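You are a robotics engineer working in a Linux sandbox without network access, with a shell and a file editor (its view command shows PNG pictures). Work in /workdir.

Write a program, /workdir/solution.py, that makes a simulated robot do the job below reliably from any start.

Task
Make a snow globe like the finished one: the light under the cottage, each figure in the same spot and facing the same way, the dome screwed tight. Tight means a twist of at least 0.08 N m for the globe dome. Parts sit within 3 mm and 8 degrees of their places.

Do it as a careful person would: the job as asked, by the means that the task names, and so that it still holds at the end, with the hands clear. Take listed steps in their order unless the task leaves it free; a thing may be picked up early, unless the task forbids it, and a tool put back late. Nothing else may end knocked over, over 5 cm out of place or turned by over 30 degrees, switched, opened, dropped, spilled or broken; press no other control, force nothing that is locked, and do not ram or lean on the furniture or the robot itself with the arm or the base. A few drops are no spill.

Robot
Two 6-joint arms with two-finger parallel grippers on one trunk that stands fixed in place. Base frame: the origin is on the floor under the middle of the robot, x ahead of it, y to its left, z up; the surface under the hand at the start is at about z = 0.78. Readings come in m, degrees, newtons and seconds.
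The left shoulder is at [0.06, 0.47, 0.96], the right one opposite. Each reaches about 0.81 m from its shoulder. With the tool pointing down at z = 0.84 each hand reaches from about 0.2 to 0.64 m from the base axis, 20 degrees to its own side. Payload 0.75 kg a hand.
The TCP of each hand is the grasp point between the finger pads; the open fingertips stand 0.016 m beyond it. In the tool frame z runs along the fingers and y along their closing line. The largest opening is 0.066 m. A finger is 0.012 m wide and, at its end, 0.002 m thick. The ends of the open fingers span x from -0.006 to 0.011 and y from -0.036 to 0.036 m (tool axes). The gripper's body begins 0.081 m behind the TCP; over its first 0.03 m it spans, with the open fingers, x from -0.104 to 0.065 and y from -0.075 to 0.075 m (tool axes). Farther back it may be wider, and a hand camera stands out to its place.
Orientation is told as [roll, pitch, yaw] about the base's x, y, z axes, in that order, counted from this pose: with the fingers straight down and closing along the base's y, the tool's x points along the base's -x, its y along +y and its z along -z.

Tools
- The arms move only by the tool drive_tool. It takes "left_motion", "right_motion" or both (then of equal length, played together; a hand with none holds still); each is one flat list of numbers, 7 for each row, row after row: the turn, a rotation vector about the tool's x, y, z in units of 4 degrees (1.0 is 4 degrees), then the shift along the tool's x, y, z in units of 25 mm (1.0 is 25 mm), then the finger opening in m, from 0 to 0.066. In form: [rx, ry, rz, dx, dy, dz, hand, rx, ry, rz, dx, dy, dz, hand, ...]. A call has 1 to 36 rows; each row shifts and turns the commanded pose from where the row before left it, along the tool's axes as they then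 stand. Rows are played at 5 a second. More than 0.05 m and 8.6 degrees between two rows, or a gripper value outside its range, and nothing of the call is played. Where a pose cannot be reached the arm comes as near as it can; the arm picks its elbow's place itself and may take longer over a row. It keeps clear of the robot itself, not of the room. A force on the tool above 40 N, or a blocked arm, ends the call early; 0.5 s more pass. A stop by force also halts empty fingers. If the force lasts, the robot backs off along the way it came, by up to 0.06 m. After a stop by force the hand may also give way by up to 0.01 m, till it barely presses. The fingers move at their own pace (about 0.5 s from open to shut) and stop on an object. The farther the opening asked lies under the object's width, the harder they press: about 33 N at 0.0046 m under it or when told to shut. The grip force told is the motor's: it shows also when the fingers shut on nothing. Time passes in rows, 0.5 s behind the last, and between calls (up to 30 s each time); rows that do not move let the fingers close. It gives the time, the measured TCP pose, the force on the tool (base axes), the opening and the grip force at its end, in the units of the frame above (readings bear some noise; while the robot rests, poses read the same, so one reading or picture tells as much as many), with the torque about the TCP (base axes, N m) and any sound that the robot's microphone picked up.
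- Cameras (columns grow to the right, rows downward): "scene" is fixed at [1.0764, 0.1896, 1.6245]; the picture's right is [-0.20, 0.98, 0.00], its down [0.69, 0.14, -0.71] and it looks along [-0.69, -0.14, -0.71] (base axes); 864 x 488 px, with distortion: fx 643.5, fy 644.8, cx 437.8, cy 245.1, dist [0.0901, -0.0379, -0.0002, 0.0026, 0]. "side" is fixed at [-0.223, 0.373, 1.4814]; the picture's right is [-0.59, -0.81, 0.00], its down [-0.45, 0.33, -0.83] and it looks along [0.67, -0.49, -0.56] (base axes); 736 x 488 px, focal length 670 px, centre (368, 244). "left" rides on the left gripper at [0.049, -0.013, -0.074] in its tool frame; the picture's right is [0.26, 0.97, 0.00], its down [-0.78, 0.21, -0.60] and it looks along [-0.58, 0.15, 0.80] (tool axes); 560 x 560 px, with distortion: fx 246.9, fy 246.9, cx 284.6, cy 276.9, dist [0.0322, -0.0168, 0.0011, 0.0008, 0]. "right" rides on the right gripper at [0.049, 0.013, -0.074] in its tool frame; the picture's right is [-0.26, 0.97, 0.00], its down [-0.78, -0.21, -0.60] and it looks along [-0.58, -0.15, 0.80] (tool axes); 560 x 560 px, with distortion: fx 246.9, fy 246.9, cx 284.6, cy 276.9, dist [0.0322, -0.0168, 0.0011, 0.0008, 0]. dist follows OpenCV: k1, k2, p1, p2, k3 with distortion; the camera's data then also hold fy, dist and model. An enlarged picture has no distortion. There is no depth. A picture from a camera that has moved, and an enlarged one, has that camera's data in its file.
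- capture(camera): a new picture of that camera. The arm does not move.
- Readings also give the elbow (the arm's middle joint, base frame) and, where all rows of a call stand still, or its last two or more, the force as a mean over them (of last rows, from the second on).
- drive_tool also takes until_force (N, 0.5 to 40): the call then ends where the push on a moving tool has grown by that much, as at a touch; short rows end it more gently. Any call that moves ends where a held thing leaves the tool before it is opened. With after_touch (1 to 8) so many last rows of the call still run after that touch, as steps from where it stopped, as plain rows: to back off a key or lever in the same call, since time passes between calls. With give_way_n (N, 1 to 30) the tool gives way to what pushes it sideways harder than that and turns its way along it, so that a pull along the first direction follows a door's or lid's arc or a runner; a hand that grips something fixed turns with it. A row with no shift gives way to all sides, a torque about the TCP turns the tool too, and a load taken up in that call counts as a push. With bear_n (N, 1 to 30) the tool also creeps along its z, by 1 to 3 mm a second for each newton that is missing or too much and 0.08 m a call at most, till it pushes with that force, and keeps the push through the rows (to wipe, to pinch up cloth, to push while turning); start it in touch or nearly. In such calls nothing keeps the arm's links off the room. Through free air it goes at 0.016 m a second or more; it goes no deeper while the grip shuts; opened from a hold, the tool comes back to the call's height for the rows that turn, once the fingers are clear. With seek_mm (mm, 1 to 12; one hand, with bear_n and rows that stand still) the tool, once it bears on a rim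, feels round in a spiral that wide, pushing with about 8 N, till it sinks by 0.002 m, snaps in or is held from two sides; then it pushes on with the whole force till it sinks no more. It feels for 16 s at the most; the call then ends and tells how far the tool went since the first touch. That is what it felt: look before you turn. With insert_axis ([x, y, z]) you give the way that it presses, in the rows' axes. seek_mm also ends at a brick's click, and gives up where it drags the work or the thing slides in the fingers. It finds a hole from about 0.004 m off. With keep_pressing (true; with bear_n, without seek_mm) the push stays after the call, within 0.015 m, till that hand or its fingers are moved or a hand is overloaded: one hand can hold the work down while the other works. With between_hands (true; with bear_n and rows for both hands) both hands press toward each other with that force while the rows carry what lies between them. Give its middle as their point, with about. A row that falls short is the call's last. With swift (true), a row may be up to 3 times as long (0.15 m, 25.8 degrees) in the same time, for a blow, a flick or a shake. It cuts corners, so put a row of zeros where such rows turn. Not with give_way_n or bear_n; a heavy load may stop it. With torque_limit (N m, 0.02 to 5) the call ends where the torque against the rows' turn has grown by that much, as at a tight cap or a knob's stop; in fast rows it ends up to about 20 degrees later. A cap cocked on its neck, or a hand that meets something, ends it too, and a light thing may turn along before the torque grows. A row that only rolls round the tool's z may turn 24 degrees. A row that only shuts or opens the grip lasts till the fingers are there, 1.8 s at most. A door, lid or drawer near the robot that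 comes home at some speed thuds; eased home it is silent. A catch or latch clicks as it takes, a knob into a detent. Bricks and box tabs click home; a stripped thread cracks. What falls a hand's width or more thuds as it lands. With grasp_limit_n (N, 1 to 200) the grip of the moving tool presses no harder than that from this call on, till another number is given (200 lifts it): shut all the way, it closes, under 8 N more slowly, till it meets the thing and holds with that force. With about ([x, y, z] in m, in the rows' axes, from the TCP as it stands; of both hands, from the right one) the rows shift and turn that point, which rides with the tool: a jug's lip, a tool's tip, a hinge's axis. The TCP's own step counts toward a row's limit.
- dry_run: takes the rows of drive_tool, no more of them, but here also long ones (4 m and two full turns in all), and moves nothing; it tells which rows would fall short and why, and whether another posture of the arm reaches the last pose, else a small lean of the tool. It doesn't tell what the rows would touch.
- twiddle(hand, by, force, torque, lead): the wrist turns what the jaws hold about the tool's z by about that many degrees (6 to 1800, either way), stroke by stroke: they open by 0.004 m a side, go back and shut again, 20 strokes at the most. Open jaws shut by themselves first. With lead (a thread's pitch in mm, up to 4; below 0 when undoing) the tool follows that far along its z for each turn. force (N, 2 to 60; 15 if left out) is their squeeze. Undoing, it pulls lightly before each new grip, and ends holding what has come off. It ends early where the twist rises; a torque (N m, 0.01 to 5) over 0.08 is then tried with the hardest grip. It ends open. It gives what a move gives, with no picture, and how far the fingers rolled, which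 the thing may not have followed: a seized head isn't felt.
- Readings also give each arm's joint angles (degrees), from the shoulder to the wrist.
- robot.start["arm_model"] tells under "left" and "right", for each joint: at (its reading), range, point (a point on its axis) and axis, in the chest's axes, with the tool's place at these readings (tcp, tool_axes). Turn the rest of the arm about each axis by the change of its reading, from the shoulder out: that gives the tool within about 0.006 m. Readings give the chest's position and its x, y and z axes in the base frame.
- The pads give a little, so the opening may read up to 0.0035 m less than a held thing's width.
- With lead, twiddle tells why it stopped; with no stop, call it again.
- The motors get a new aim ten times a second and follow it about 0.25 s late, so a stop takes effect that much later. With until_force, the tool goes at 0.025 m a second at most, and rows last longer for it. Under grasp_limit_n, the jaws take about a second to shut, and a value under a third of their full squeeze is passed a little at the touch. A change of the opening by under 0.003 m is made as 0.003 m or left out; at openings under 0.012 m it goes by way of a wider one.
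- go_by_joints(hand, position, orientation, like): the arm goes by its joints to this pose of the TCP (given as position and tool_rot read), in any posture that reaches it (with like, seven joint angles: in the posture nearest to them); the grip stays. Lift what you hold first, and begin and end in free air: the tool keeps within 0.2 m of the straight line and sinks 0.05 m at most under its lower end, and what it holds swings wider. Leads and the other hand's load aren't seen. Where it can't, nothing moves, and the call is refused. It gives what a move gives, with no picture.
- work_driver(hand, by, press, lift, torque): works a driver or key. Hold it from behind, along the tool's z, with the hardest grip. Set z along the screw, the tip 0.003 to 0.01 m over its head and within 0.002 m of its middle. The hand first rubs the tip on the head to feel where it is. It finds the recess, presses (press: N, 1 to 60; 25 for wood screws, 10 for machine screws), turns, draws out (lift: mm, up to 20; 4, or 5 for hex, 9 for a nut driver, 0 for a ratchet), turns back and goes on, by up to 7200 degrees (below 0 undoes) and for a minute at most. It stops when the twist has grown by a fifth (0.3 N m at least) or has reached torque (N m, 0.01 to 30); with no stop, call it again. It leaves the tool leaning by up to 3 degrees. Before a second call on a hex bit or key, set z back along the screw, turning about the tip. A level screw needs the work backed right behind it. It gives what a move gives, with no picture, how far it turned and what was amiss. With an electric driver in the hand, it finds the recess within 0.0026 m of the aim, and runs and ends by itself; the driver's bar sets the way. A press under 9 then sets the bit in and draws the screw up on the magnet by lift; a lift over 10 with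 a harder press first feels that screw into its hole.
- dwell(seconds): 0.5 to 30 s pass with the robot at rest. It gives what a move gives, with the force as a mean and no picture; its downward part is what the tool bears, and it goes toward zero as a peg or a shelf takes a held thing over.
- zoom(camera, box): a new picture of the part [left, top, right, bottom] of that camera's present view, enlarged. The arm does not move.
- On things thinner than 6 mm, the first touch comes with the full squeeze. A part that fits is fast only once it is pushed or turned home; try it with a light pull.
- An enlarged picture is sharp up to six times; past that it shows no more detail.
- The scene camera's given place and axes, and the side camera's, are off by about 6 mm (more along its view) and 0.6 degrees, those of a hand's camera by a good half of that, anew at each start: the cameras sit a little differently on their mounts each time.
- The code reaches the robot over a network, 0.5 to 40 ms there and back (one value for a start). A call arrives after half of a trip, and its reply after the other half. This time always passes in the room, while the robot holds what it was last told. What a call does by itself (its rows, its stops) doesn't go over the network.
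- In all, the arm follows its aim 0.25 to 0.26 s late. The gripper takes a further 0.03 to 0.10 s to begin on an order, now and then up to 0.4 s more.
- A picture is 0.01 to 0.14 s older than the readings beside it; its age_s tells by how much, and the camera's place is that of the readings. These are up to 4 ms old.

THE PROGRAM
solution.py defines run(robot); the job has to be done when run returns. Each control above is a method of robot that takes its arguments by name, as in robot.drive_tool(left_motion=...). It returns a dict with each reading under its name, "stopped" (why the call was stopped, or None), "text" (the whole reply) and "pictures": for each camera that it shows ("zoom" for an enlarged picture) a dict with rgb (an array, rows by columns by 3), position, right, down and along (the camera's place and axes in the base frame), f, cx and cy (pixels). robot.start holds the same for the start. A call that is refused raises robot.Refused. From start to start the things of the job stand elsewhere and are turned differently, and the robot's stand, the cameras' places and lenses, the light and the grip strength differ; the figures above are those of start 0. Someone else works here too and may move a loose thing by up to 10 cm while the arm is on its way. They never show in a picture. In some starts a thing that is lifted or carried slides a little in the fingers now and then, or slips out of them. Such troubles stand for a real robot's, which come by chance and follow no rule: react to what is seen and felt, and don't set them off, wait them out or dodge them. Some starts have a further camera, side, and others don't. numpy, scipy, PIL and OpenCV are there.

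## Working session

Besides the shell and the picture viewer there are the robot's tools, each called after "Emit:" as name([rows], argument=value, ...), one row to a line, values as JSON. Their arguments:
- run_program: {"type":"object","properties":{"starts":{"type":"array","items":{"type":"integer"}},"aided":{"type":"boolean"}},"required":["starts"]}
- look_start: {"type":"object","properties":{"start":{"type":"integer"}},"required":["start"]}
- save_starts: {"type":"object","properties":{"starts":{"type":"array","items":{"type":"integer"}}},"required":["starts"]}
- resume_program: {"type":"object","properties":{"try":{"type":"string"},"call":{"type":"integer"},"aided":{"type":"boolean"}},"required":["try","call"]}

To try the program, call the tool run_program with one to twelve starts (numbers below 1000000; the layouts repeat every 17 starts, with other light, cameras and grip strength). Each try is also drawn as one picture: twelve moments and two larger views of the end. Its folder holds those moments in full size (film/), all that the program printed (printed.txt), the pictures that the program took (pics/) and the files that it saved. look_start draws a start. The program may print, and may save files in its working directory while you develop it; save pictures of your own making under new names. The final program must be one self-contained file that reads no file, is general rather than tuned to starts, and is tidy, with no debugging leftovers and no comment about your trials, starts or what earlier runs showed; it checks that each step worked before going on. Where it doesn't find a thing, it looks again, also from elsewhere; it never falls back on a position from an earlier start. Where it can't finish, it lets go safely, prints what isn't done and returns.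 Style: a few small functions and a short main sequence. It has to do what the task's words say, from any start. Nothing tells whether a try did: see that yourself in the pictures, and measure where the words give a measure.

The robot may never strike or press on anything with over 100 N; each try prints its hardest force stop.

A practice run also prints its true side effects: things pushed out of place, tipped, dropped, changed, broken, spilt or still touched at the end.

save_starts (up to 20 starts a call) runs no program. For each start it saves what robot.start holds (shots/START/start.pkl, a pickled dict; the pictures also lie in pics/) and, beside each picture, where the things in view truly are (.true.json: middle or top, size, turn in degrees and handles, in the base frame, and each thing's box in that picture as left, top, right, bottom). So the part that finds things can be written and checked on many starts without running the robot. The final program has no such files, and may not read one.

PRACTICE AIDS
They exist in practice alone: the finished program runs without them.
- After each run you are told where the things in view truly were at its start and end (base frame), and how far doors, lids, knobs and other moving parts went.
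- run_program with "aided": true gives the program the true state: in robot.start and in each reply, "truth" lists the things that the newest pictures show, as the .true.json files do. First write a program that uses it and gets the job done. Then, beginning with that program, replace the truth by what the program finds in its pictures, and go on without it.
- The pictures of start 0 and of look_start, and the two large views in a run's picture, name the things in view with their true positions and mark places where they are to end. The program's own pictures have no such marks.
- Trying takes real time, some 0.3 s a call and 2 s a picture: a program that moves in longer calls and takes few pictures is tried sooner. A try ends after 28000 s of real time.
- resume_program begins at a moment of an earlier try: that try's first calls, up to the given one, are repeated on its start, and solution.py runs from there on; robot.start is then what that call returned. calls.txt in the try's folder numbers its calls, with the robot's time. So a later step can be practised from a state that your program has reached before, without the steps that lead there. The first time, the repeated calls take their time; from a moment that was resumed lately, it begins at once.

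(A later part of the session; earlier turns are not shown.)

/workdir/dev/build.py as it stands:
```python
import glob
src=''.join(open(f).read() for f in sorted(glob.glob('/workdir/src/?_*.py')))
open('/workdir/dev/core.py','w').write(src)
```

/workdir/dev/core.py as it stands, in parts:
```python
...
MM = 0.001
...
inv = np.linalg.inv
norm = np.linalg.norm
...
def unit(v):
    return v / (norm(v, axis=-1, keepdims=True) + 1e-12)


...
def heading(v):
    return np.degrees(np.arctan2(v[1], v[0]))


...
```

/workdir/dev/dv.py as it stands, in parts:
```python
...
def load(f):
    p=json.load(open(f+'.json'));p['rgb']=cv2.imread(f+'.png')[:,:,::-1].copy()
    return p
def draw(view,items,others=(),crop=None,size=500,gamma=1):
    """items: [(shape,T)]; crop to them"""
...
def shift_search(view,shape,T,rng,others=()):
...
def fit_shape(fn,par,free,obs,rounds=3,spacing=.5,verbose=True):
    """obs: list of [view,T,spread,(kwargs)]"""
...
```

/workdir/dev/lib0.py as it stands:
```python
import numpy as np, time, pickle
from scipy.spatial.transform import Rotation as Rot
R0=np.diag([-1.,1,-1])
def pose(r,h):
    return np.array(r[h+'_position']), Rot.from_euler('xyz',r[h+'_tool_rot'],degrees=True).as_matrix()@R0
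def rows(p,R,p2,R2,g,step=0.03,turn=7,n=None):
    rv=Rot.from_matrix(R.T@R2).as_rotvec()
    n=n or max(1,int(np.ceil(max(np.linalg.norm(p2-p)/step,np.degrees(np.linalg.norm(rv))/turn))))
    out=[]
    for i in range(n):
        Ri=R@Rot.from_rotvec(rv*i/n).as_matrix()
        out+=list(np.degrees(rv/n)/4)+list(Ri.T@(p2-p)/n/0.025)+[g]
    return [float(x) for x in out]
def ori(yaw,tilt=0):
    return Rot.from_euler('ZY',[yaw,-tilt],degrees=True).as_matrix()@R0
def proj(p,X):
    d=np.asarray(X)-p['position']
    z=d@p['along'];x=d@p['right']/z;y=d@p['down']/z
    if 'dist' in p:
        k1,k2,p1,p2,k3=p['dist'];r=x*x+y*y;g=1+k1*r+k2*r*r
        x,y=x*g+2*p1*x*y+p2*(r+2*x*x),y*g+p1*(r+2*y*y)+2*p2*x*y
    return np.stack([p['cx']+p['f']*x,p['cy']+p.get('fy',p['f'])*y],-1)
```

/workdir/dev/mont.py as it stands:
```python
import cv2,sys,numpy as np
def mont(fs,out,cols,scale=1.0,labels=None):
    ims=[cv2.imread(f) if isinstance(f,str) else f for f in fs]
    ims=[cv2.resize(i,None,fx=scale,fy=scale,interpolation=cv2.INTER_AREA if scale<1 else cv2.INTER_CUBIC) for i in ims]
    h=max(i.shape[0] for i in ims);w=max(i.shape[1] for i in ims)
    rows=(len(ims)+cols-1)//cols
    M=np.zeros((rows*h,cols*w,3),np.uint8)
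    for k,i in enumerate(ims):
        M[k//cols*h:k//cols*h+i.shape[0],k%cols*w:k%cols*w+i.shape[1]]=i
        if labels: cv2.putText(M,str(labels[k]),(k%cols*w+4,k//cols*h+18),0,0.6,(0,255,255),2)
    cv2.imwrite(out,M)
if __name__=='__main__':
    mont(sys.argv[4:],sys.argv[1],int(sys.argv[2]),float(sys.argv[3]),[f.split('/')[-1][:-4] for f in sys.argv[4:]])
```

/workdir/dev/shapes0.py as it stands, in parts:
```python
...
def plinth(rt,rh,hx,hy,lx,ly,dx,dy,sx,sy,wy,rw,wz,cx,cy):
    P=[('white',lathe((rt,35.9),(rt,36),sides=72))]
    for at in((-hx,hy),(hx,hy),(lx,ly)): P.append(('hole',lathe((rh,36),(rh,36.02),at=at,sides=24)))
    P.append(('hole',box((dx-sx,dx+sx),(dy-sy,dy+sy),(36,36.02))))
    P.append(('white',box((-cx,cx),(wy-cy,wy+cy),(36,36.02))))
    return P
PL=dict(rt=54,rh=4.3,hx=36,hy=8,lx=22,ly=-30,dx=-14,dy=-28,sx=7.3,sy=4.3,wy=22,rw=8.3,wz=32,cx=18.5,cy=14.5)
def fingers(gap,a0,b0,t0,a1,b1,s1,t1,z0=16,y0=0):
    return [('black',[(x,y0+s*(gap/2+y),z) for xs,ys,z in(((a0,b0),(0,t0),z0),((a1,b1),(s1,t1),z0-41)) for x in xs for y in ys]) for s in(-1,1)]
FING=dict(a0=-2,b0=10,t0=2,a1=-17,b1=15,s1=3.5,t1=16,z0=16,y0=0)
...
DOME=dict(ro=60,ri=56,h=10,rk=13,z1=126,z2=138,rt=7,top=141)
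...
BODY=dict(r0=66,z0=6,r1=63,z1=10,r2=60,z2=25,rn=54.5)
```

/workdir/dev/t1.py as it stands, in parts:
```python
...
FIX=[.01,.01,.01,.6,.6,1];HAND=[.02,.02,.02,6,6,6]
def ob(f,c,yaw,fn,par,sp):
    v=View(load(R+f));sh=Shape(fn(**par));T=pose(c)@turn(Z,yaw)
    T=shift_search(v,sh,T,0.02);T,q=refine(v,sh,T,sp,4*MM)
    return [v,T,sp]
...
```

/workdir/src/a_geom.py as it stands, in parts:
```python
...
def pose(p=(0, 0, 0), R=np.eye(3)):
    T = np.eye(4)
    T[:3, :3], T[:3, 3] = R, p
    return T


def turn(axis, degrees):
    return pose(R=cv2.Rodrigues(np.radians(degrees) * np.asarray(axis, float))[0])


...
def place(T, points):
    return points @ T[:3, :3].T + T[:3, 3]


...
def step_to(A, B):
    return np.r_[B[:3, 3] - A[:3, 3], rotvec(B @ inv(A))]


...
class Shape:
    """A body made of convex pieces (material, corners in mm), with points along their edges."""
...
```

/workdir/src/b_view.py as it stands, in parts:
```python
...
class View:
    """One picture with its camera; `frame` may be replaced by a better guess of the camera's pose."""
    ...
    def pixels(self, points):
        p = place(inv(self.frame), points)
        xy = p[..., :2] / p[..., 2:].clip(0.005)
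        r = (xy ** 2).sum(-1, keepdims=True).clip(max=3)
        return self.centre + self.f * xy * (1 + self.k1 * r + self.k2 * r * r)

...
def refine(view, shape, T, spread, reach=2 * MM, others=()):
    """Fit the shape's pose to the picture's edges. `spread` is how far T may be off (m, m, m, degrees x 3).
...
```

View /workdir/dev/v.png

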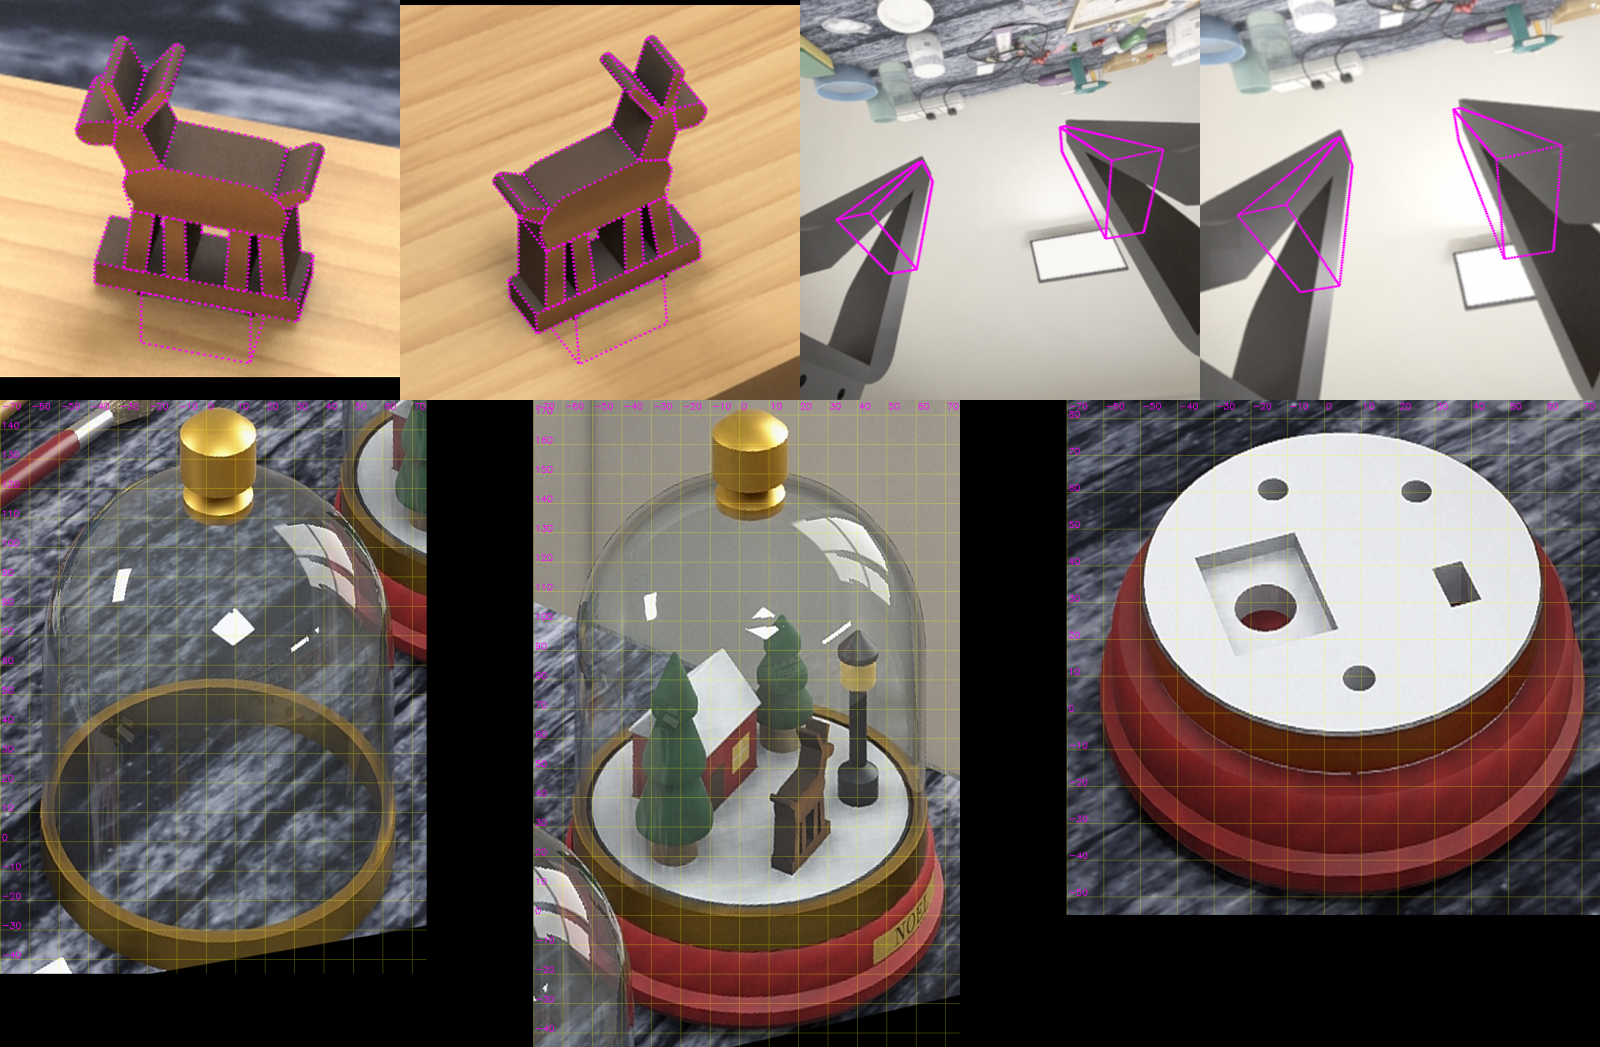

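```bash
cd /workdir/dev; cat > t3.py <<'E'
exec(open('t1.py').read().split('ims=[]')[0])
from skimage import measure
E
cat > t3.py <<'E'
exec(open('t1.py').read().split('ims=[]')[0])
o=pickle.load(open('../runs/006_start0/out.pkl','rb'))
data=[]
for (p,Rm),pic,g in o[2:5]:
    v=View(pic);T=pose(p,Rm)
    G=cv2.resize(v.rgb.mean(2),None,fx=4,fy=4,interpolation=cv2.INTER_CUBIC);m=(G<135).astype(np.uint8);m[:190*4]=0
    cs=[c[:,0]/4+.125 for c in cv2.findContours(m,cv2.RETR_EXTERNAL,cv2.CHAIN_APPROX_NONE)[0] if len(c)>2000]
    C=np.vstack(cs)
    for k in (0,1):
        tip=v.pixels(place(T,np.array([6,(2*k-1)*g*500,16])*MM))
        side=(C[:,0]>v.pixels(place(T,np.array([6,0,16])*MM))[0])==bool(k)
        up=(C[:,1]-tip[1])<abs(C[:,0]-tip[0])
        c=C[(norm(C-tip,axis=1)<np.where(up,60 if g<.03 else 90,130))&side][::4]
        data.append((v,T,g,k,c))
keys=list(FING)
def res(x):
    r=[(x-[FING[k] for k in keys])*.05]
    for v,T,g,k,c in data:
        V=np.array(fingers(g*1e3,**dict(zip(keys,x)))[k][1]);V[4:]=V[:4]+(V[4:]-V[:4])*1.3
        h=ConvexHull(v.pixels(place(T,V*MM))).equations
        r.append((c@h[:,:2].T+h[:,2]).max(1))
    return np.concatenate(r)
s=least_squares(res,[FING[k] for k in keys],loss='soft_l1',f_scale=.3)
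F=dict(zip(keys,map(float,s.x.round(2))));print(F,np.percentile(abs(s.fun),[50,90,99]))
ims=[]
obs=[[v,T,None,dict(gap=g*1e3)] for v,T,g,k,c in data[::2]]
for v,T,_,kw in obs[:2]: ims.append(draw(v,[(Shape(fingers(**kw,**F)),T)],size=400,gamma=.5))
for fn,par,free,L in [
 (dome,DOME,[k for k in DOME if k not in('ro',)],[('002_start0/pics/003_zoom',[.391,-.323,.78],0,FIX),('002_start0/pics/012_zoom',[.391,-.323,.78],0,FIX),('004_start0/pics/025_zoom',[.391,-.323,.78],0,HAND)]),
 (body,BODY,list(BODY),[('002_start0/pics/001_zoom',[.499,-.135,.78],-16,FIX),('002_start0/pics/010_zoom',[.499,-.135,.78],-16,FIX),('003_start0/pics/009_right',[.499,-.135,.78],-16,HAND)]),
 ]:
    obs=[ob(f,c,y,fn,par,sp) for f,c,y,sp in L]
    p=fit_shape(fn,par,free,obs,4,1.5)
    for o,l in zip(obs,L):
        ims.append(draw(o[0],[(Shape(fn(**p),2),o[1])],size=400))
        print('   ',(step_to(pose(l[1])@turn(Z,l[2]),o[1])*np.r_[1e3,1e3,1e3,57.3,57.3,57.3]).round(1))
mont(ims,'v.png',4)
E
python3 t3.py
```

```text
{'a0': 3.58, 'b0': 12.9, 't0': 1.84, 'a1': -10.87, 'b1': 21.25, 's1': 3.9, 't1': 19.3, 'z0': 15.14, 'y0': 1.79} [ 0.32129654 12.51580504 49.84914924]
{'ro': 60, 'ri': 55.56, 'h': 11.24, 'rk': 13.14, 'z1': 123.42, 'z2': 137.26, 'rt': 7.0, 'top': 141.0} med 0.083 [0.91, 0.91, 0.5]
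    [ 8.3  1.5 -3.5 -0.  -0.3 -1.2]
    [-2.3 -3.7  1.2 -0.2 -0.2 -3.2]
    [-12.5   8.6  -2.    2.6   1.1   0.2]
{'r0': 66.17, 'z0': 5.12, 'r1': 62.9, 'z1': 5.64, 'r2': 60.96, 'z2': 25.06, 'rn': 54.45} med 0.083 [0.74, 0.74, 0.86]
    [ 4.2 -0.1 -6.  -0.  -0.2  0.4]
    [ 0.4 -6.3 -1.  -0.1 -0.2  0. ]
    [-10.6  -2.2   2.3   1.5   3.6  -2.3]
```

View /workdir/dev/v.png

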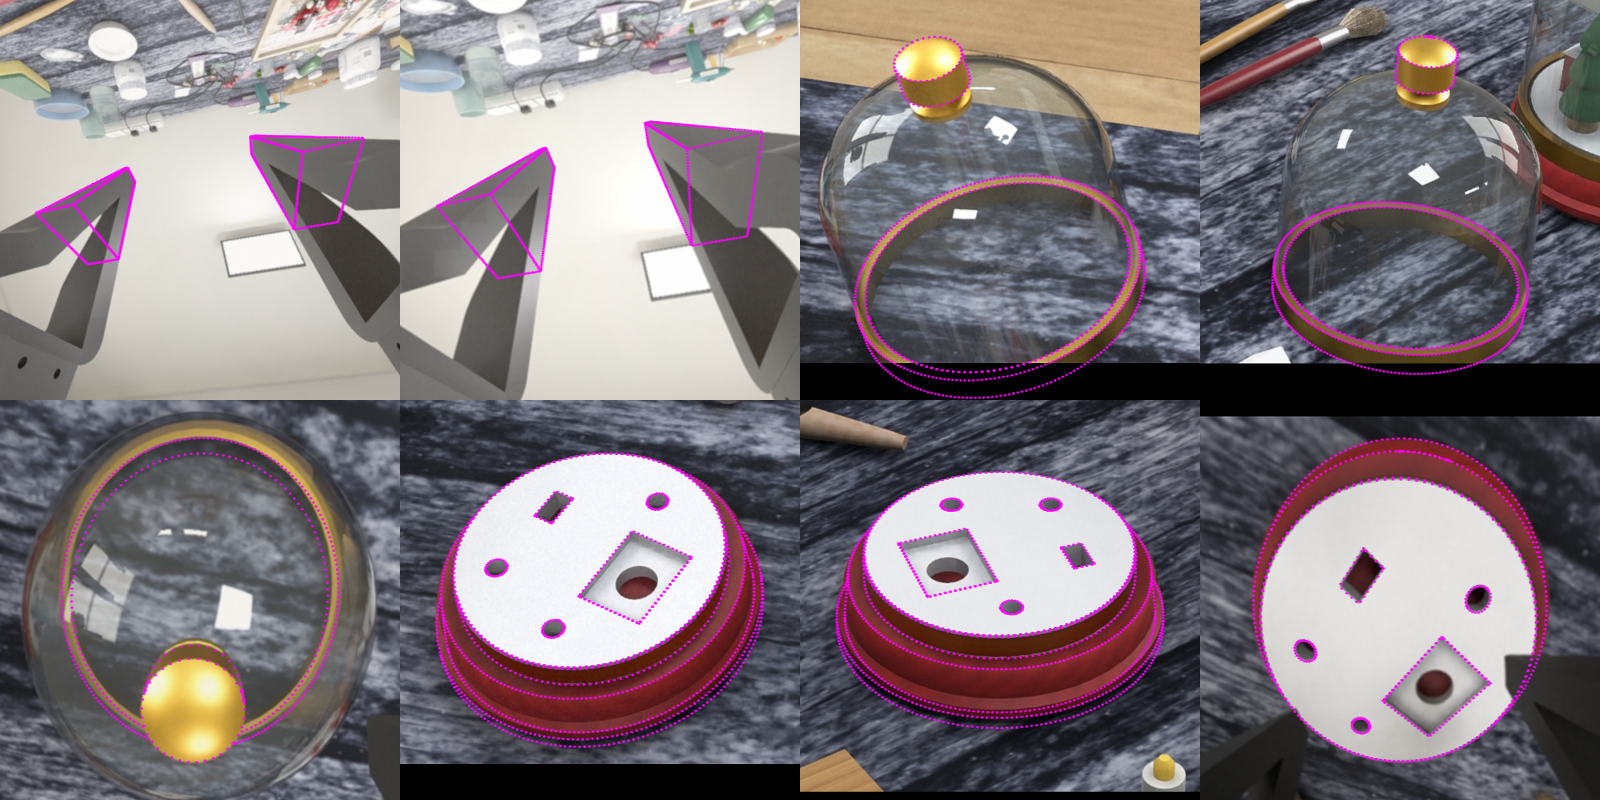

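```bash
cd /workdir; cat > src/c_kin.py <<'E'


# ---------------------------------------------------------------- arm kinematics

UPPER, FOREARM, HAND = 0.3059, 0.3, 0.2
DOWN = np.diag([-1.0, 1, -1, 1])
ALONG_HAND = pose(R=[[0, 0, 1], [0, 1, 0], [-1, 0, 0]])


def forward(shoulder, q):
    """The tool's pose for the angles (degrees) of waist, upper arm, elbow, forearm roll, wrist and hand roll."""
    return (pose(shoulder) @ turn(Z, q[0]) @ turn(Y, q[1]) @ pose(X * UPPER) @ turn(Y, q[2]) @ pose(X * FOREARM)
            @ turn(X, q[3]) @ turn(Y, q[4]) @ turn(X, q[5]) @ pose(X * HAND) @ ALONG_HAND)


def inverse(shoulder, T):
    """The joint angles for one or many tool poses, and the wrist's distance from the shoulder."""
    wrist = T[..., :3, 3] - HAND * T[..., :3, 2] - shoulder
    span = norm(wrist, axis=-1)
    waist = np.arctan2(wrist[..., 1], wrist[..., 0])
    elbow = np.arccos(((span ** 2 - UPPER ** 2 - FOREARM ** 2) / (2 * UPPER * FOREARM)).clip(-1, 1))
    upper = -np.arcsin(wrist[..., 2] / span) - np.arctan2(FOREARM * np.sin(elbow), UPPER + FOREARM * np.cos(elbow))
    fore = Rotation.from_euler("ZY", np.stack([waist, upper + elbow], -1)).as_matrix()
    W = np.swapaxes(fore, -1, -2) @ T[..., :3, :3] @ ALONG_HAND[:3, :3].T
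    q = [waist, upper, elbow, np.arctan2(W[..., 1, 0], -W[..., 2, 0]), np.arccos(W[..., 0, 0].clip(-1, 1)),
         np.arctan2(W[..., 0, 1], W[..., 0, 2])]
    return np.degrees(np.stack(q, -1)), span


def tool_pose(position, yaw, lean=0.0):
    """Fingers down, turned by yaw and leaning forward (away from the camera's side) by lean."""
    return pose(position) @ turn(Z, yaw) @ turn(Y, -lean) @ DOWN
E
cd dev; python3 build.py; cat > ../solution.py <<'E'
import sys,os,pickle
sys.path.insert(0,'/workdir/dev')
from core import *
import lib0
def run(robot):
    r=robot.start
    TR={t['name']:t for t in r['truth']}
    c=np.array(TR['globe plinth']['centre'])
    cmd={h:pose(*lib0.pose(r,h)) for h in ('left','right')}
    SH={'left':np.array([.06,.47,.96]),'right':np.array([.06,-.47,.96])}
    log=[];rng=np.random.default_rng(0)
    def go(h,T,pic=True,g=.066):
        mo=lib0.rows(cmd[h][:3,3],cmd[h][:3,:3],T[:3,3],T[:3,:3],g,.03,8); cmd[h]=T
        r=robot.drive_tool(**{h+'_motion':mo+[0,0,0,0,0,0,g]})
        log.append(dict(h=h,cmd=T,r=r,pic=robot.capture(camera=h)['pictures'][h] if pic else None))
    for h in ('right','left'):
        o='left' if h=='right' else 'right'
        if norm((c-SH[h])[:2])>.62: continue
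        go(o,tool_pose(SH[o]+[.3,0,.12],0),False)
        az=heading(c-SH[h])
        for yaw,lean,dz in [(0,0,.2),(0,20,.1),(60,15,.1),(130,0,.1),(60,20,.17),(-50,20,.1),(-130,0,.1),(-60,0,.12),(0,15,.1)]:
            T=tool_pose(c+[0,0,dz],az+yaw,lean)
            if inverse(SH[h],T)[1]>.6: T[:3,3]-=unit(c-SH[h])*[1,1,0]*(inverse(SH[h],T)[1]-.59)
            go(h,T)
            q=inverse(SH[h],T)[0]
            for s in (1,-1):
                go(h,forward(SH[h],q+s*2.5*np.array([1,-1,1,1,-1,1])*(1 if yaw>0 else np.array([1,1,-1,1,1,1]))))
        for k in range(16):
            q=q+rng.normal(0,.4,6);go(h,forward(SH[h],q))
    pickle.dump((TR,log),open('out.pkl','wb'))
E
```

```text
(no output)
```

Emit:
run_program(starts=[11,0,23], aided=true)

```text
start 11: the program ran to its end; ended at 134 s after 174 calls; force stops 0; side effects: none; picture: runs/007_start11/film.png
truly, at the start (base frame, m): globe plinth middle [0.352, -0.047, 0.798], turned -79.0 degrees; button light middle [0.253, 0.275, 0.792], turned -45.0 degrees; toy cottage middle [0.363, 0.119, 0.816], turned -133.0 degrees; tall fir middle [0.266, 0.146, 0.818], turned 27.0 degrees; small fir middle [0.499, 0.159, 0.807], turned -56.0 degrees; toy deer middle [0.315, 0.149, 0.81], turned -90.0 degrees; toy lantern middle [0.385, 0.205, 0.819], turned -90.0 degrees; globe dome middle [0.379, -0.213, 0.85], turned 11.0 degrees; figure board middle [0.35, 0.15, 0.788], turned -90.0 degrees; fox card middle [0.579, 0.377, 0.781], turned -48.0 degrees; frosted paper sprig middle [0.604, 0.401, 0.78], turned 45.0 degrees; clear wrapper middle [0.587, 0.072, 0.785], its own corners [[0.553, 0.076, 0.78], [0.561, 0.052, 0.78], [0.62, 0.075, 0.78], [0.615, 0.089, 0.781]], 72% lying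 open; paper deer cutout middle [0.627, 0.382, 0.781], turned 23.0 degrees; paste spatula middle [0.676, -0.006, 0.787], turned -147.0 degrees; paper hat cutout middle [0.576, 0.478, 0.781], turned 101.0 degrees; small sorting dish middle [0.625, -0.19, 0.793], turned -90.0 degrees
truly, at the end (base frame, m): globe plinth middle [0.352, -0.047, 0.798], turned -79.0 degrees; button light middle [0.253, 0.275, 0.792], turned -45.0 degrees; toy cottage middle [0.363, 0.119, 0.816], turned -133.0 degrees; tall fir middle [0.266, 0.146, 0.818], turned 27.0 degrees; small fir middle [0.499, 0.159, 0.807], turned -56.0 degrees; toy deer middle [0.315, 0.149, 0.81], turned -90.0 degrees; toy lantern middle [0.385, 0.205, 0.819], turned -90.0 degrees; globe dome middle [0.377, -0.237, 0.85], turned 25.0 degrees; figure board middle [0.35, 0.15, 0.788], turned -90.0 degrees; finished snow globe middle [0.412, -0.396, 0.863], turned -81.0 degrees; clear wrapper middle [0.587, 0.072, 0.785], its own corners [[0.553, 0.076, 0.78], [0.561, 0.052, 0.78], [0.62, 0.075, 0.78], [0.615, 0.089, 0.781]], 72% lying open; paste spatula middle [0.676, -0.006, 0.787], turned -147.0 degrees; small sorting dish middle [0.625, -0.19, 0.793], turned -90.0 degrees; soft dusting brush middle [0.524, -0.31, 0.785], turned -87.0 degrees; fine paintbrush middle [0.65, 0.05, 0.783], turned 23.0 degrees; flat paintbrush middle [0.559, -0.3, 0.785], turned -82.0 degrees

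start 0: the program ran to its end; ended at 66 s after 87 calls; force stops 0; side effects: none; picture: runs/007_start0/film.png
truly, at the start (base frame, m): globe plinth middle [0.499, -0.135, 0.798], turned -16.0 degrees; button light middle [0.373, -0.119, 0.792], turned -84.0 degrees; toy cottage middle [0.357, -0.195, 0.8], turned 93.0 degrees; tall fir middle [0.558, 0.003, 0.818], turned -49.0 degrees; small fir middle [0.426, 0.194, 0.807], turned 72.0 degrees; toy deer middle [0.362, 0.058, 0.81], turned -93.0 degrees; toy lantern middle [0.434, 0.11, 0.819], turned -93.0 degrees; globe dome middle [0.391, -0.323, 0.85], turned 7.0 degrees; figure board middle [0.397, 0.056, 0.788], turned -93.0 degrees; finished snow globe middle [0.399, -0.497, 0.863], turned -85.0 degrees; soft dusting brush middle [0.574, -0.41, 0.785], turned -87.0 degrees; flat paintbrush middle [0.609, -0.4, 0.785], turned -82.0 degrees; small sorting dish middle [0.675, -0.29, 0.793], turned -90.0 degrees; paste spatula middle [0.726, -0.106, 0.787], turned -147.0 degrees; fox card middle [0.629, 0.277, 0.781], turned -48.0 degrees; clear wrapper middle [0.637, -0.028, 0.785], its own corners [[0.603, -0.024, 0.78], [0.611, -0.049, 0.78], [0.67, -0.025, 0.78], [0.665, -0.011, 0.781]], 72% lying open
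truly, at the end (base frame, m): globe plinth middle [0.499, -0.135, 0.798], turned -16.0 degrees; button light middle [0.373, -0.119, 0.792], turned -84.0 degrees; toy cottage middle [0.357, -0.195, 0.8], turned 93.0 degrees; tall fir middle [0.558, 0.003, 0.818], turned -49.0 degrees; small fir middle [0.426, 0.194, 0.807], turned 72.0 degrees; toy deer middle [0.362, 0.058, 0.81], turned -93.0 degrees; toy lantern middle [0.434, 0.11, 0.819], turned -93.0 degrees; globe dome middle [0.391, -0.323, 0.85], turned 7.0 degrees; clear wrapper middle [0.637, -0.028, 0.785], its own corners [[0.603, -0.024, 0.78], [0.611, -0.049, 0.78], [0.67, -0.025, 0.78], [0.665, -0.011, 0.781]], 72% lying open; paste spatula middle [0.726, -0.106, 0.787], turned -147.0 degrees; figure board middle [0.397, 0.056, 0.788], turned -93.0 degrees; fine paintbrush middle [0.7, -0.05, 0.783], turned 23.0 degrees; small sorting dish middle [0.675, -0.29, 0.793], turned -90.0 degrees; flat paintbrush middle [0.609, -0.4, 0.785], turned -82.0 degrees; soft dusting brush middle [0.574, -0.41, 0.785], turned -87.0 degrees; snow paint jar lid middle [0.78, -0.3, 0.838], turned -130.0 degrees

start 23: the program ran to its end; ended at 64 s after 87 calls; force stops 0; side effects: none; picture: runs/007_start23/film.png
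truly, at the start (base frame, m): globe plinth middle [0.4, -0.074, 0.798], turned 89.0 degrees; button light middle [0.287, -0.053, 0.792], turned 14.0 degrees; toy cottage middle [0.235, 0.101, 0.8], turned -37.0 degrees; tall fir middle [0.509, -0.009, 0.818], turned 168.0 degrees; small fir middle [0.548, 0.124, 0.807], turned 142.0 degrees; toy deer middle [0.301, 0.1, 0.81], turned -92.0 degrees; toy lantern middle [0.373, 0.153, 0.819], turned -92.0 degrees; globe dome middle [0.369, -0.263, 0.85], turned 134.0 degrees; figure board middle [0.336, 0.1, 0.788], turned -92.0 degrees; fox card middle [0.579, 0.327, 0.781], turned -48.0 degrees; clear wrapper middle [0.587, 0.022, 0.785], its own corners [[0.553, 0.026, 0.78], [0.561, 0.001, 0.78], [0.62, 0.025, 0.78], [0.615, 0.039, 0.781]], 72% lying open; frosted paper sprig middle [0.604, 0.351, 0.78], turned 45.0 degrees; paper deer cutout middle [0.627, 0.332, 0.781], turned 23.0 degrees; paste spatula middle [0.676, -0.056, 0.787], turned -147.0 degrees; paper hat cutout middle [0.576, 0.428, 0.781], turned 101.0 degrees; small sorting dish middle [0.625, -0.24, 0.793], turned -90.0 degrees
truly, at the end (base frame, m): globe plinth middle [0.4, -0.074, 0.798], turned 89.0 degrees; button light middle [0.287, -0.053, 0.792], turned 14.0 degrees; toy cottage middle [0.235, 0.101, 0.8], turned -37.0 degrees; tall fir middle [0.509, -0.009, 0.818], turned 168.0 degrees; small fir middle [0.548, 0.124, 0.807], turned 142.0 degrees; toy deer middle [0.301, 0.1, 0.81], turned -92.0 degrees; toy lantern middle [0.373, 0.153, 0.819], turned -92.0 degrees; globe dome middle [0.369, -0.263, 0.85], turned 134.0 degrees; figure board middle [0.336, 0.1, 0.788], turned -92.0 degrees; clear wrapper middle [0.587, 0.022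, 0.785], its own corners [[0.553, 0.026, 0.78], [0.561, 0.001, 0.78], [0.62, 0.025, 0.78], [0.615, 0.039, 0.781]], 72% lying open; paste spatula middle [0.676, -0.056, 0.787], turned -147.0 degrees; fine paintbrush middle [0.65, 0.0, 0.783], turned 23.0 degrees; small sorting dish middle [0.625, -0.24, 0.793], turned -90.0 degrees; flat paintbrush middle [0.559, -0.35, 0.785], turned -82.0 degrees; soft dusting brush middle [0.524, -0.36, 0.785], turned -87.0 degrees; finished snow globe middle [0.375, -0.444, 0.863], turned -77.0 degrees
```

```bash
cd /workdir/dev; cat > t4.py <<'E'
from dv import *
from shapes0 import *
import lib0
np.set_printoptions(suppress=True,linewidth=200,precision=2)
PL.update(rh=4.24,sx=7.25,sy=4.25,cx=18.4,cy=14.4)
sh=Shape(plinth(**PL),2)
SH={'left':np.array([.06,.47,.96]),'right':np.array([.06,-.47,.96])}
out={}
for s in (11,0,23):
    TR,log=pickle.load(open(f'../runs/007_start{s}/out.pkl','rb'))
    t=TR['globe plinth'];P=pose([*t['centre'][:2],.78])@turn(Z,t['yaw'])
    rows=[];last=None
    for l in log:
        if l['pic'] is None: last=None;continue
        v=View(l['pic']);h=l['h'];Tr=pose(*lib0.pose(l['r'],h))
        best=(None,0)
        for k in range(4):
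            if k==0 and last is None: continue
            T=Tr@last@inv(Tr)@P if k==0 else shift_search(v,sh,P@turn(Z,[0,0,4,-4][k]),.03)
            T,q=refine(v,sh,T,[.02]*3+[6]*3,5*MM);T,q=refine(v,sh,T,[.02]*3+[6]*3,2*MM)
            if q>best[1]: best=(T,q)
            if q>.75: break
        T,q=best
        Tt=P@inv(T)@Tr
        last=inv(Tt)@Tr
        rows.append((h,l['cmd'],Tr,Tt,q,l['r'][h+'_joint angles']))
    out[s]=rows
pickle.dump(out,open('kin.pkl','wb'))
for h,C,Tr,Tt,q,ja in out[0]:
    qc,qr,qt=[inverse(SH[h],T)[0] for T in (C,Tr,Tt)]
    print(qr.round(0),'lag',qc-qr,'err',qt-qr,(step_to(Tr,Tt)[:3]*1e3).round(1),round(q,2))
print(ja)
E
python3 t4.py
```

```text
[ 37. -36.  25.   0. 101.   0.] lag [-0.02  0.12  0.16 -0.1  -0.19 -0.08] err [ 1.36 -0.69  1.95 -3.42 -3.18 -0.33] [ 3.9  4.4 -3.1] 0.96
[ 40. -36.  21.   2. 100.   2.] lag [ 0.14 -2.5   1.55  0.04 -1.16  0.18] err [ 1.15  0.66 -0.69 -3.16 -1.25 -0.72] [ 4.7  4.4 -2.4] 0.98
[ 35. -34.  26.  -2. 104.  -2.] lag [-0.1   0.17  1.19 -0.24 -0.19 -0.22] err [ 1.13 -1.18  2.89 -3.03 -3.98 -0.28] [ 4.5  3.2 -3.7] 0.84
[ 37. -46.  68.   0.  50.  -0.] lag [ 0.09 -2.12  0.85 -0.1  -0.63  0.01] err [ 1.26  0.49 -0.64 -3.45 -1.33 -0.47] [3.8 6.9 0.8] 0.99
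[ 40. -49.  67.   2.  48.   2.] lag [ 0.09 -1.9  -0.23  0.18 -0.3   0.02] err [ 1.25  0.69 -0.94 -3.46 -0.76 -0.39] [2.4 6.9 0.2] 1.0
[ 35. -46.  71.  -2.  52.  -3.] lag [-0.11  0.38  0.58 -0.08  0.09  0.15] err [ 1.27  0.49 -0.78 -3.09 -1.27 -0.62] [4.6 7.7 1.5] 0.87
[ 33. -40.  52.  14.  72. -68.] lag [-0.16  0.3  -0.16  0.19  0.02 -0.48] err [ 1.83  0.34 -0.34 -3.56 -1.57  0.18] [ 0.8  7.5 -3.2] 1.0
[ 35. -40.  54.  16.  70. -66.] lag [ 0.06 -2.11  0.79  0.46 -0.54 -0.12] err [ 1.86  0.57 -0.83 -3.7  -1.25  0.22] [ 0.8  7.9 -3.3] 1.0
[ 30. -38.  50.  12.  74. -71.] lag [-0.08  0.37 -0.19 -0.32  0.09  0.08] err [ 1.86  0.33 -0.31 -3.41 -1.55  0.2 ] [ 0.8  8.  -3.1] 0.97
[  37.  -34.   40.    0.   84. -130.] lag [ 0.13 -0.    0.2  -0.15 -0.32 -0.1 ] err [ 1.99 -0.76  2.03 -3.68 -2.62  0.46] [-2.5  6.3 -2.8] 0.99
[  40.  -34.   41.    2.   82. -128.] lag [ 0.12 -2.44  1.46  0.13 -0.92  0.06] err [ 2.22 -0.08  0.74 -4.1  -1.69  0.48] [-2.7  7.4 -3.1] 0.97
[  35.  -31.   37.   -2.   87. -132.] lag [-0.16  0.02  0.36 -0.34 -0.26 -0.28] err [ 1.96 -1.08  2.65 -3.58 -2.95  0.41] [-2.7  6.1 -2.6] 0.93
[ 31. -41.  45.  18.  80. -69.] lag [-0.13 -2.4   1.35  0.26 -0.95  0.29] err [ 1.75  0.31 -0.35 -3.39 -1.58 -0.06] [ 1.2  7.1 -3.7] 0.99
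[ 33. -44.  47.  21.  78. -66.] lag [ 0.03 -2.32  1.39  0.14 -0.94  0.02] err [ 1.77  0.24 -0.17 -3.53 -1.8  -0.06] [ 0.8  7.  -4.3] 1.0
[ 29. -41.  44.  16.  82. -71.] lag [-0.21  0.26  0.01  0.05 -0.25 -0.4 ] err [ 1.85  0.18  0.07 -3.47 -1.92  0.14] [ 1.1  7.5 -4.4] 0.94
[ 43. -44.  60. -18.  63.  62.] lag [ 0.13  0.55 -0.53 -0.09  0.34  0.22] err [ 1.09 -0.16  0.48 -3.68 -1.85 -0.36] [4.  5.1 3.6] 1.0
[ 46. -44.  57. -16.  61.  65.] lag [-0.03 -1.83 -0.09  0.42 -0.41  0.13] err [ 0.99 -0.21  0.67 -3.53 -2.01 -0.52] [3.3 4.5 3. ] 0.99
[ 41. -41.  61. -21.  66.  60.] lag [ 0.01  0.41  0.67 -0.44  0.21 -0.04] err [ 1.04 -0.03  0.17 -3.54 -1.56 -0.49] [5.3 4.9 3.7] 0.97
[ 37. -34.  40.   0.  84. 130.] lag [-0.02 -0.22  0.32 -0.04 -0.45  0.44] err [ 1.59 -1.49  3.29 -4.19 -3.21  0.01] [-0.9  0.4 -2.3] 1.0
[ 40. -34.  38.   2.  81. 132.] lag [ 0.08 -1.96 -0.64  0.07 -0.13  0.21] err [ 1.5  -1.53  3.57 -3.98 -3.45 -0.14] [-1.4  0.4 -3.6] 0.99
[ 35. -31.  41.  -2.  86. 128.] lag [-0.14  0.08  1.27 -0.32 -0.2  -0.42] err [ 1.44 -1.62  3.39 -3.88 -3.28 -0.11] [-0.5 -0.3 -1.4] 1.0
[ 37. -32.  37.  -0.  88.  60.] lag [ 0.17 -2.45  0.42  0.01 -0.39 -0.06] err [ 1.07 -0.43  1.22 -3.59 -2.31 -0.52] [ 4.4  0.6 -2. ] 0.99
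[ 40. -34.  35.   2.  85.  63.] lag [ 0.14 -2.39  0.11  0.01 -0.66 -0.01] err [ 1.05 -0.16  0.86 -3.55 -2.09 -0.66] [ 4.5  1.3 -2.7] 0.94
[ 35. -32.  39.  -2.  90.  58.] lag [-0.07  0.14  1.06 -0.27 -0.22 -0.25] err [ 1.09 -0.96  2.11 -3.53 -3.07 -0.37] [ 4.1  0.4 -1.4] 0.93
[ 37. -44.  62.  -0.  59.   0.] lag [-0.05 -2.15  0.95  0.14 -0.6  -0.17] err [ 1.3   0.62 -0.95 -3.46 -0.96 -0.38] [4.3 6.5 0.6] 0.99
[ 40. -46.  61.   2.  56.   3.] lag [ 0.08 -2.03 -0.33  0.16 -0.49 -0.02] err [ 1.21  0.49 -0.69 -3.32 -1.29 -0.59] [3.7 6.4 0.9] 1.0
[ 35. -43.  64.  -2.  61.  -2.] lag [-0.12  0.26  0.93 -0.42 -0.19 -0.22] err [ 1.28  0.64 -0.86 -3.3  -1.2  -0.49] [5.3 6.4 0. ] 0.86
[ 37. -44.  64.   0.  58.   0.] lag [ 0.19 -1.85 -0.55 -0.05 -0.21  0.09] err [ 1.27  0.53 -0.67 -3.37 -1.35 -0.5 ] [4.5 6.4 0.1] 0.99
[ 38. -44.  63.  -1.  58.   0.] lag [-0.01 -1.45  0.02  0.13 -0.43 -0.18] err [ 1.28  0.53 -0.69 -3.34 -1.29 -0.48] [4.1 6.7 0.3] 0.99
[ 37. -44.  63.  -1.  58.   0.] lag [-0.15 -1.54 -0.42 -0.12 -0.21 -0.06] err [ 1.3   0.48 -0.61 -3.47 -1.42 -0.39] [4.3 6.6 0.5] 1.0
[ 37. -44.  62.  -0.  57.   0.] lag [ 0.02 -1.09  0.1   0.13 -0.38  0.06] err [ 1.3   0.47 -0.58 -3.48 -1.44 -0.39] [4.2 6.6 0.5] 0.99
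[ 37. -44.  62.  -1.  58.   0.] lag [ 0.12 -1.07  0.22 -0.08 -0.66 -0.1 ] err [ 1.31  0.51 -0.68 -3.47 -1.38 -0.38] [4.3 6.9 0.7] 0.99
[ 37. -44.  62.  -0.  57.   0.] lag [-0.15 -1.13  0.12  0.04 -0.07  0.03] err [ 1.28  0.41 -0.53 -3.45 -1.43 -0.41] [4.  6.5 0.9] 1.0
[ 37. -44.  62.   0.  57.   1.] lag [-0.16 -1.11  0.39  0.05 -0.39  0.24] err [ 1.29  0.46 -0.59 -3.48 -1.42 -0.45] [4.2 6.5 0.6] 0.99
[ 37. -44.  62.   0.  57.   1.] lag [ 0.24 -0.78  0.41 -0.21  0.17  0.38] err [ 1.25  0.48 -0.67 -3.42 -1.34 -0.46] [4.4 6.4 0.8] 0.99
[ 38. -44.  62.  -0.  57.   2.] lag [ 0.07 -0.27  0.56 -0.12  0.07  0.05] err [ 1.26  0.47 -0.61 -3.41 -1.37 -0.49] [4.1 6.6 0.7] 0.99
[ 38. -44.  62.  -0.  57.   2.] lag [-0.24 -0.12  0.64  0.09 -0.31  0.01] err [ 1.28  0.5  -0.66 -3.42 -1.37 -0.44] [4.1 6.8 0.6] 1.0
[ 38. -44.  63.  -0.  57.   2.] lag [-0.22 -0.61  0.69  0.11 -0.21 -0.21] err [ 1.28  0.48 -0.76 -3.42 -1.43 -0.39] [4.8 7.2 1.5] 0.99
[ 38. -44.  63.  -1.  57.   2.] lag [-0.04 -0.04  0.61  0.1  -0.13 -0.18] err [ 1.22  0.55 -0.79 -3.3  -1.25 -0.53] [4.5 6.8 0.9] 0.99
[ 38. -44.  63.  -1.  57.   2.] lag [ 0.14 -0.32  0.94 -0.31 -0.26  0.1 ] err [ 1.21  0.51 -0.72 -3.25 -1.29 -0.59] [4.4 6.7 0.8] 1.0
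[ 38. -44.  64.  -2.  57.   2.] lag [ 0.06  0.38  0.68  0.04 -0.29 -0.28] err [ 1.19  0.59 -0.85 -3.21 -1.17 -0.64] [4.6 6.8 0.8] 0.99
[ 38. -44.  64.  -2.  57.   3.] lag [-0.29  0.23  0.98  0.34 -0.57 -0.01] err [ 1.18  0.57 -0.83 -3.18 -1.17 -0.66] [4.5 6.8 0.8] 0.99
[ 38. -43.  64.  -2.  56.   3.] lag [-0.19  0.24  0.75  0.05 -0.39  0.31] err [ 1.21  0.58 -0.85 -3.22 -1.13 -0.62] [4.5 6.8 0.7] 0.99
[38.0, 35.9, 0.0, 74.8, -1.7, 56.5, 2.6]
```

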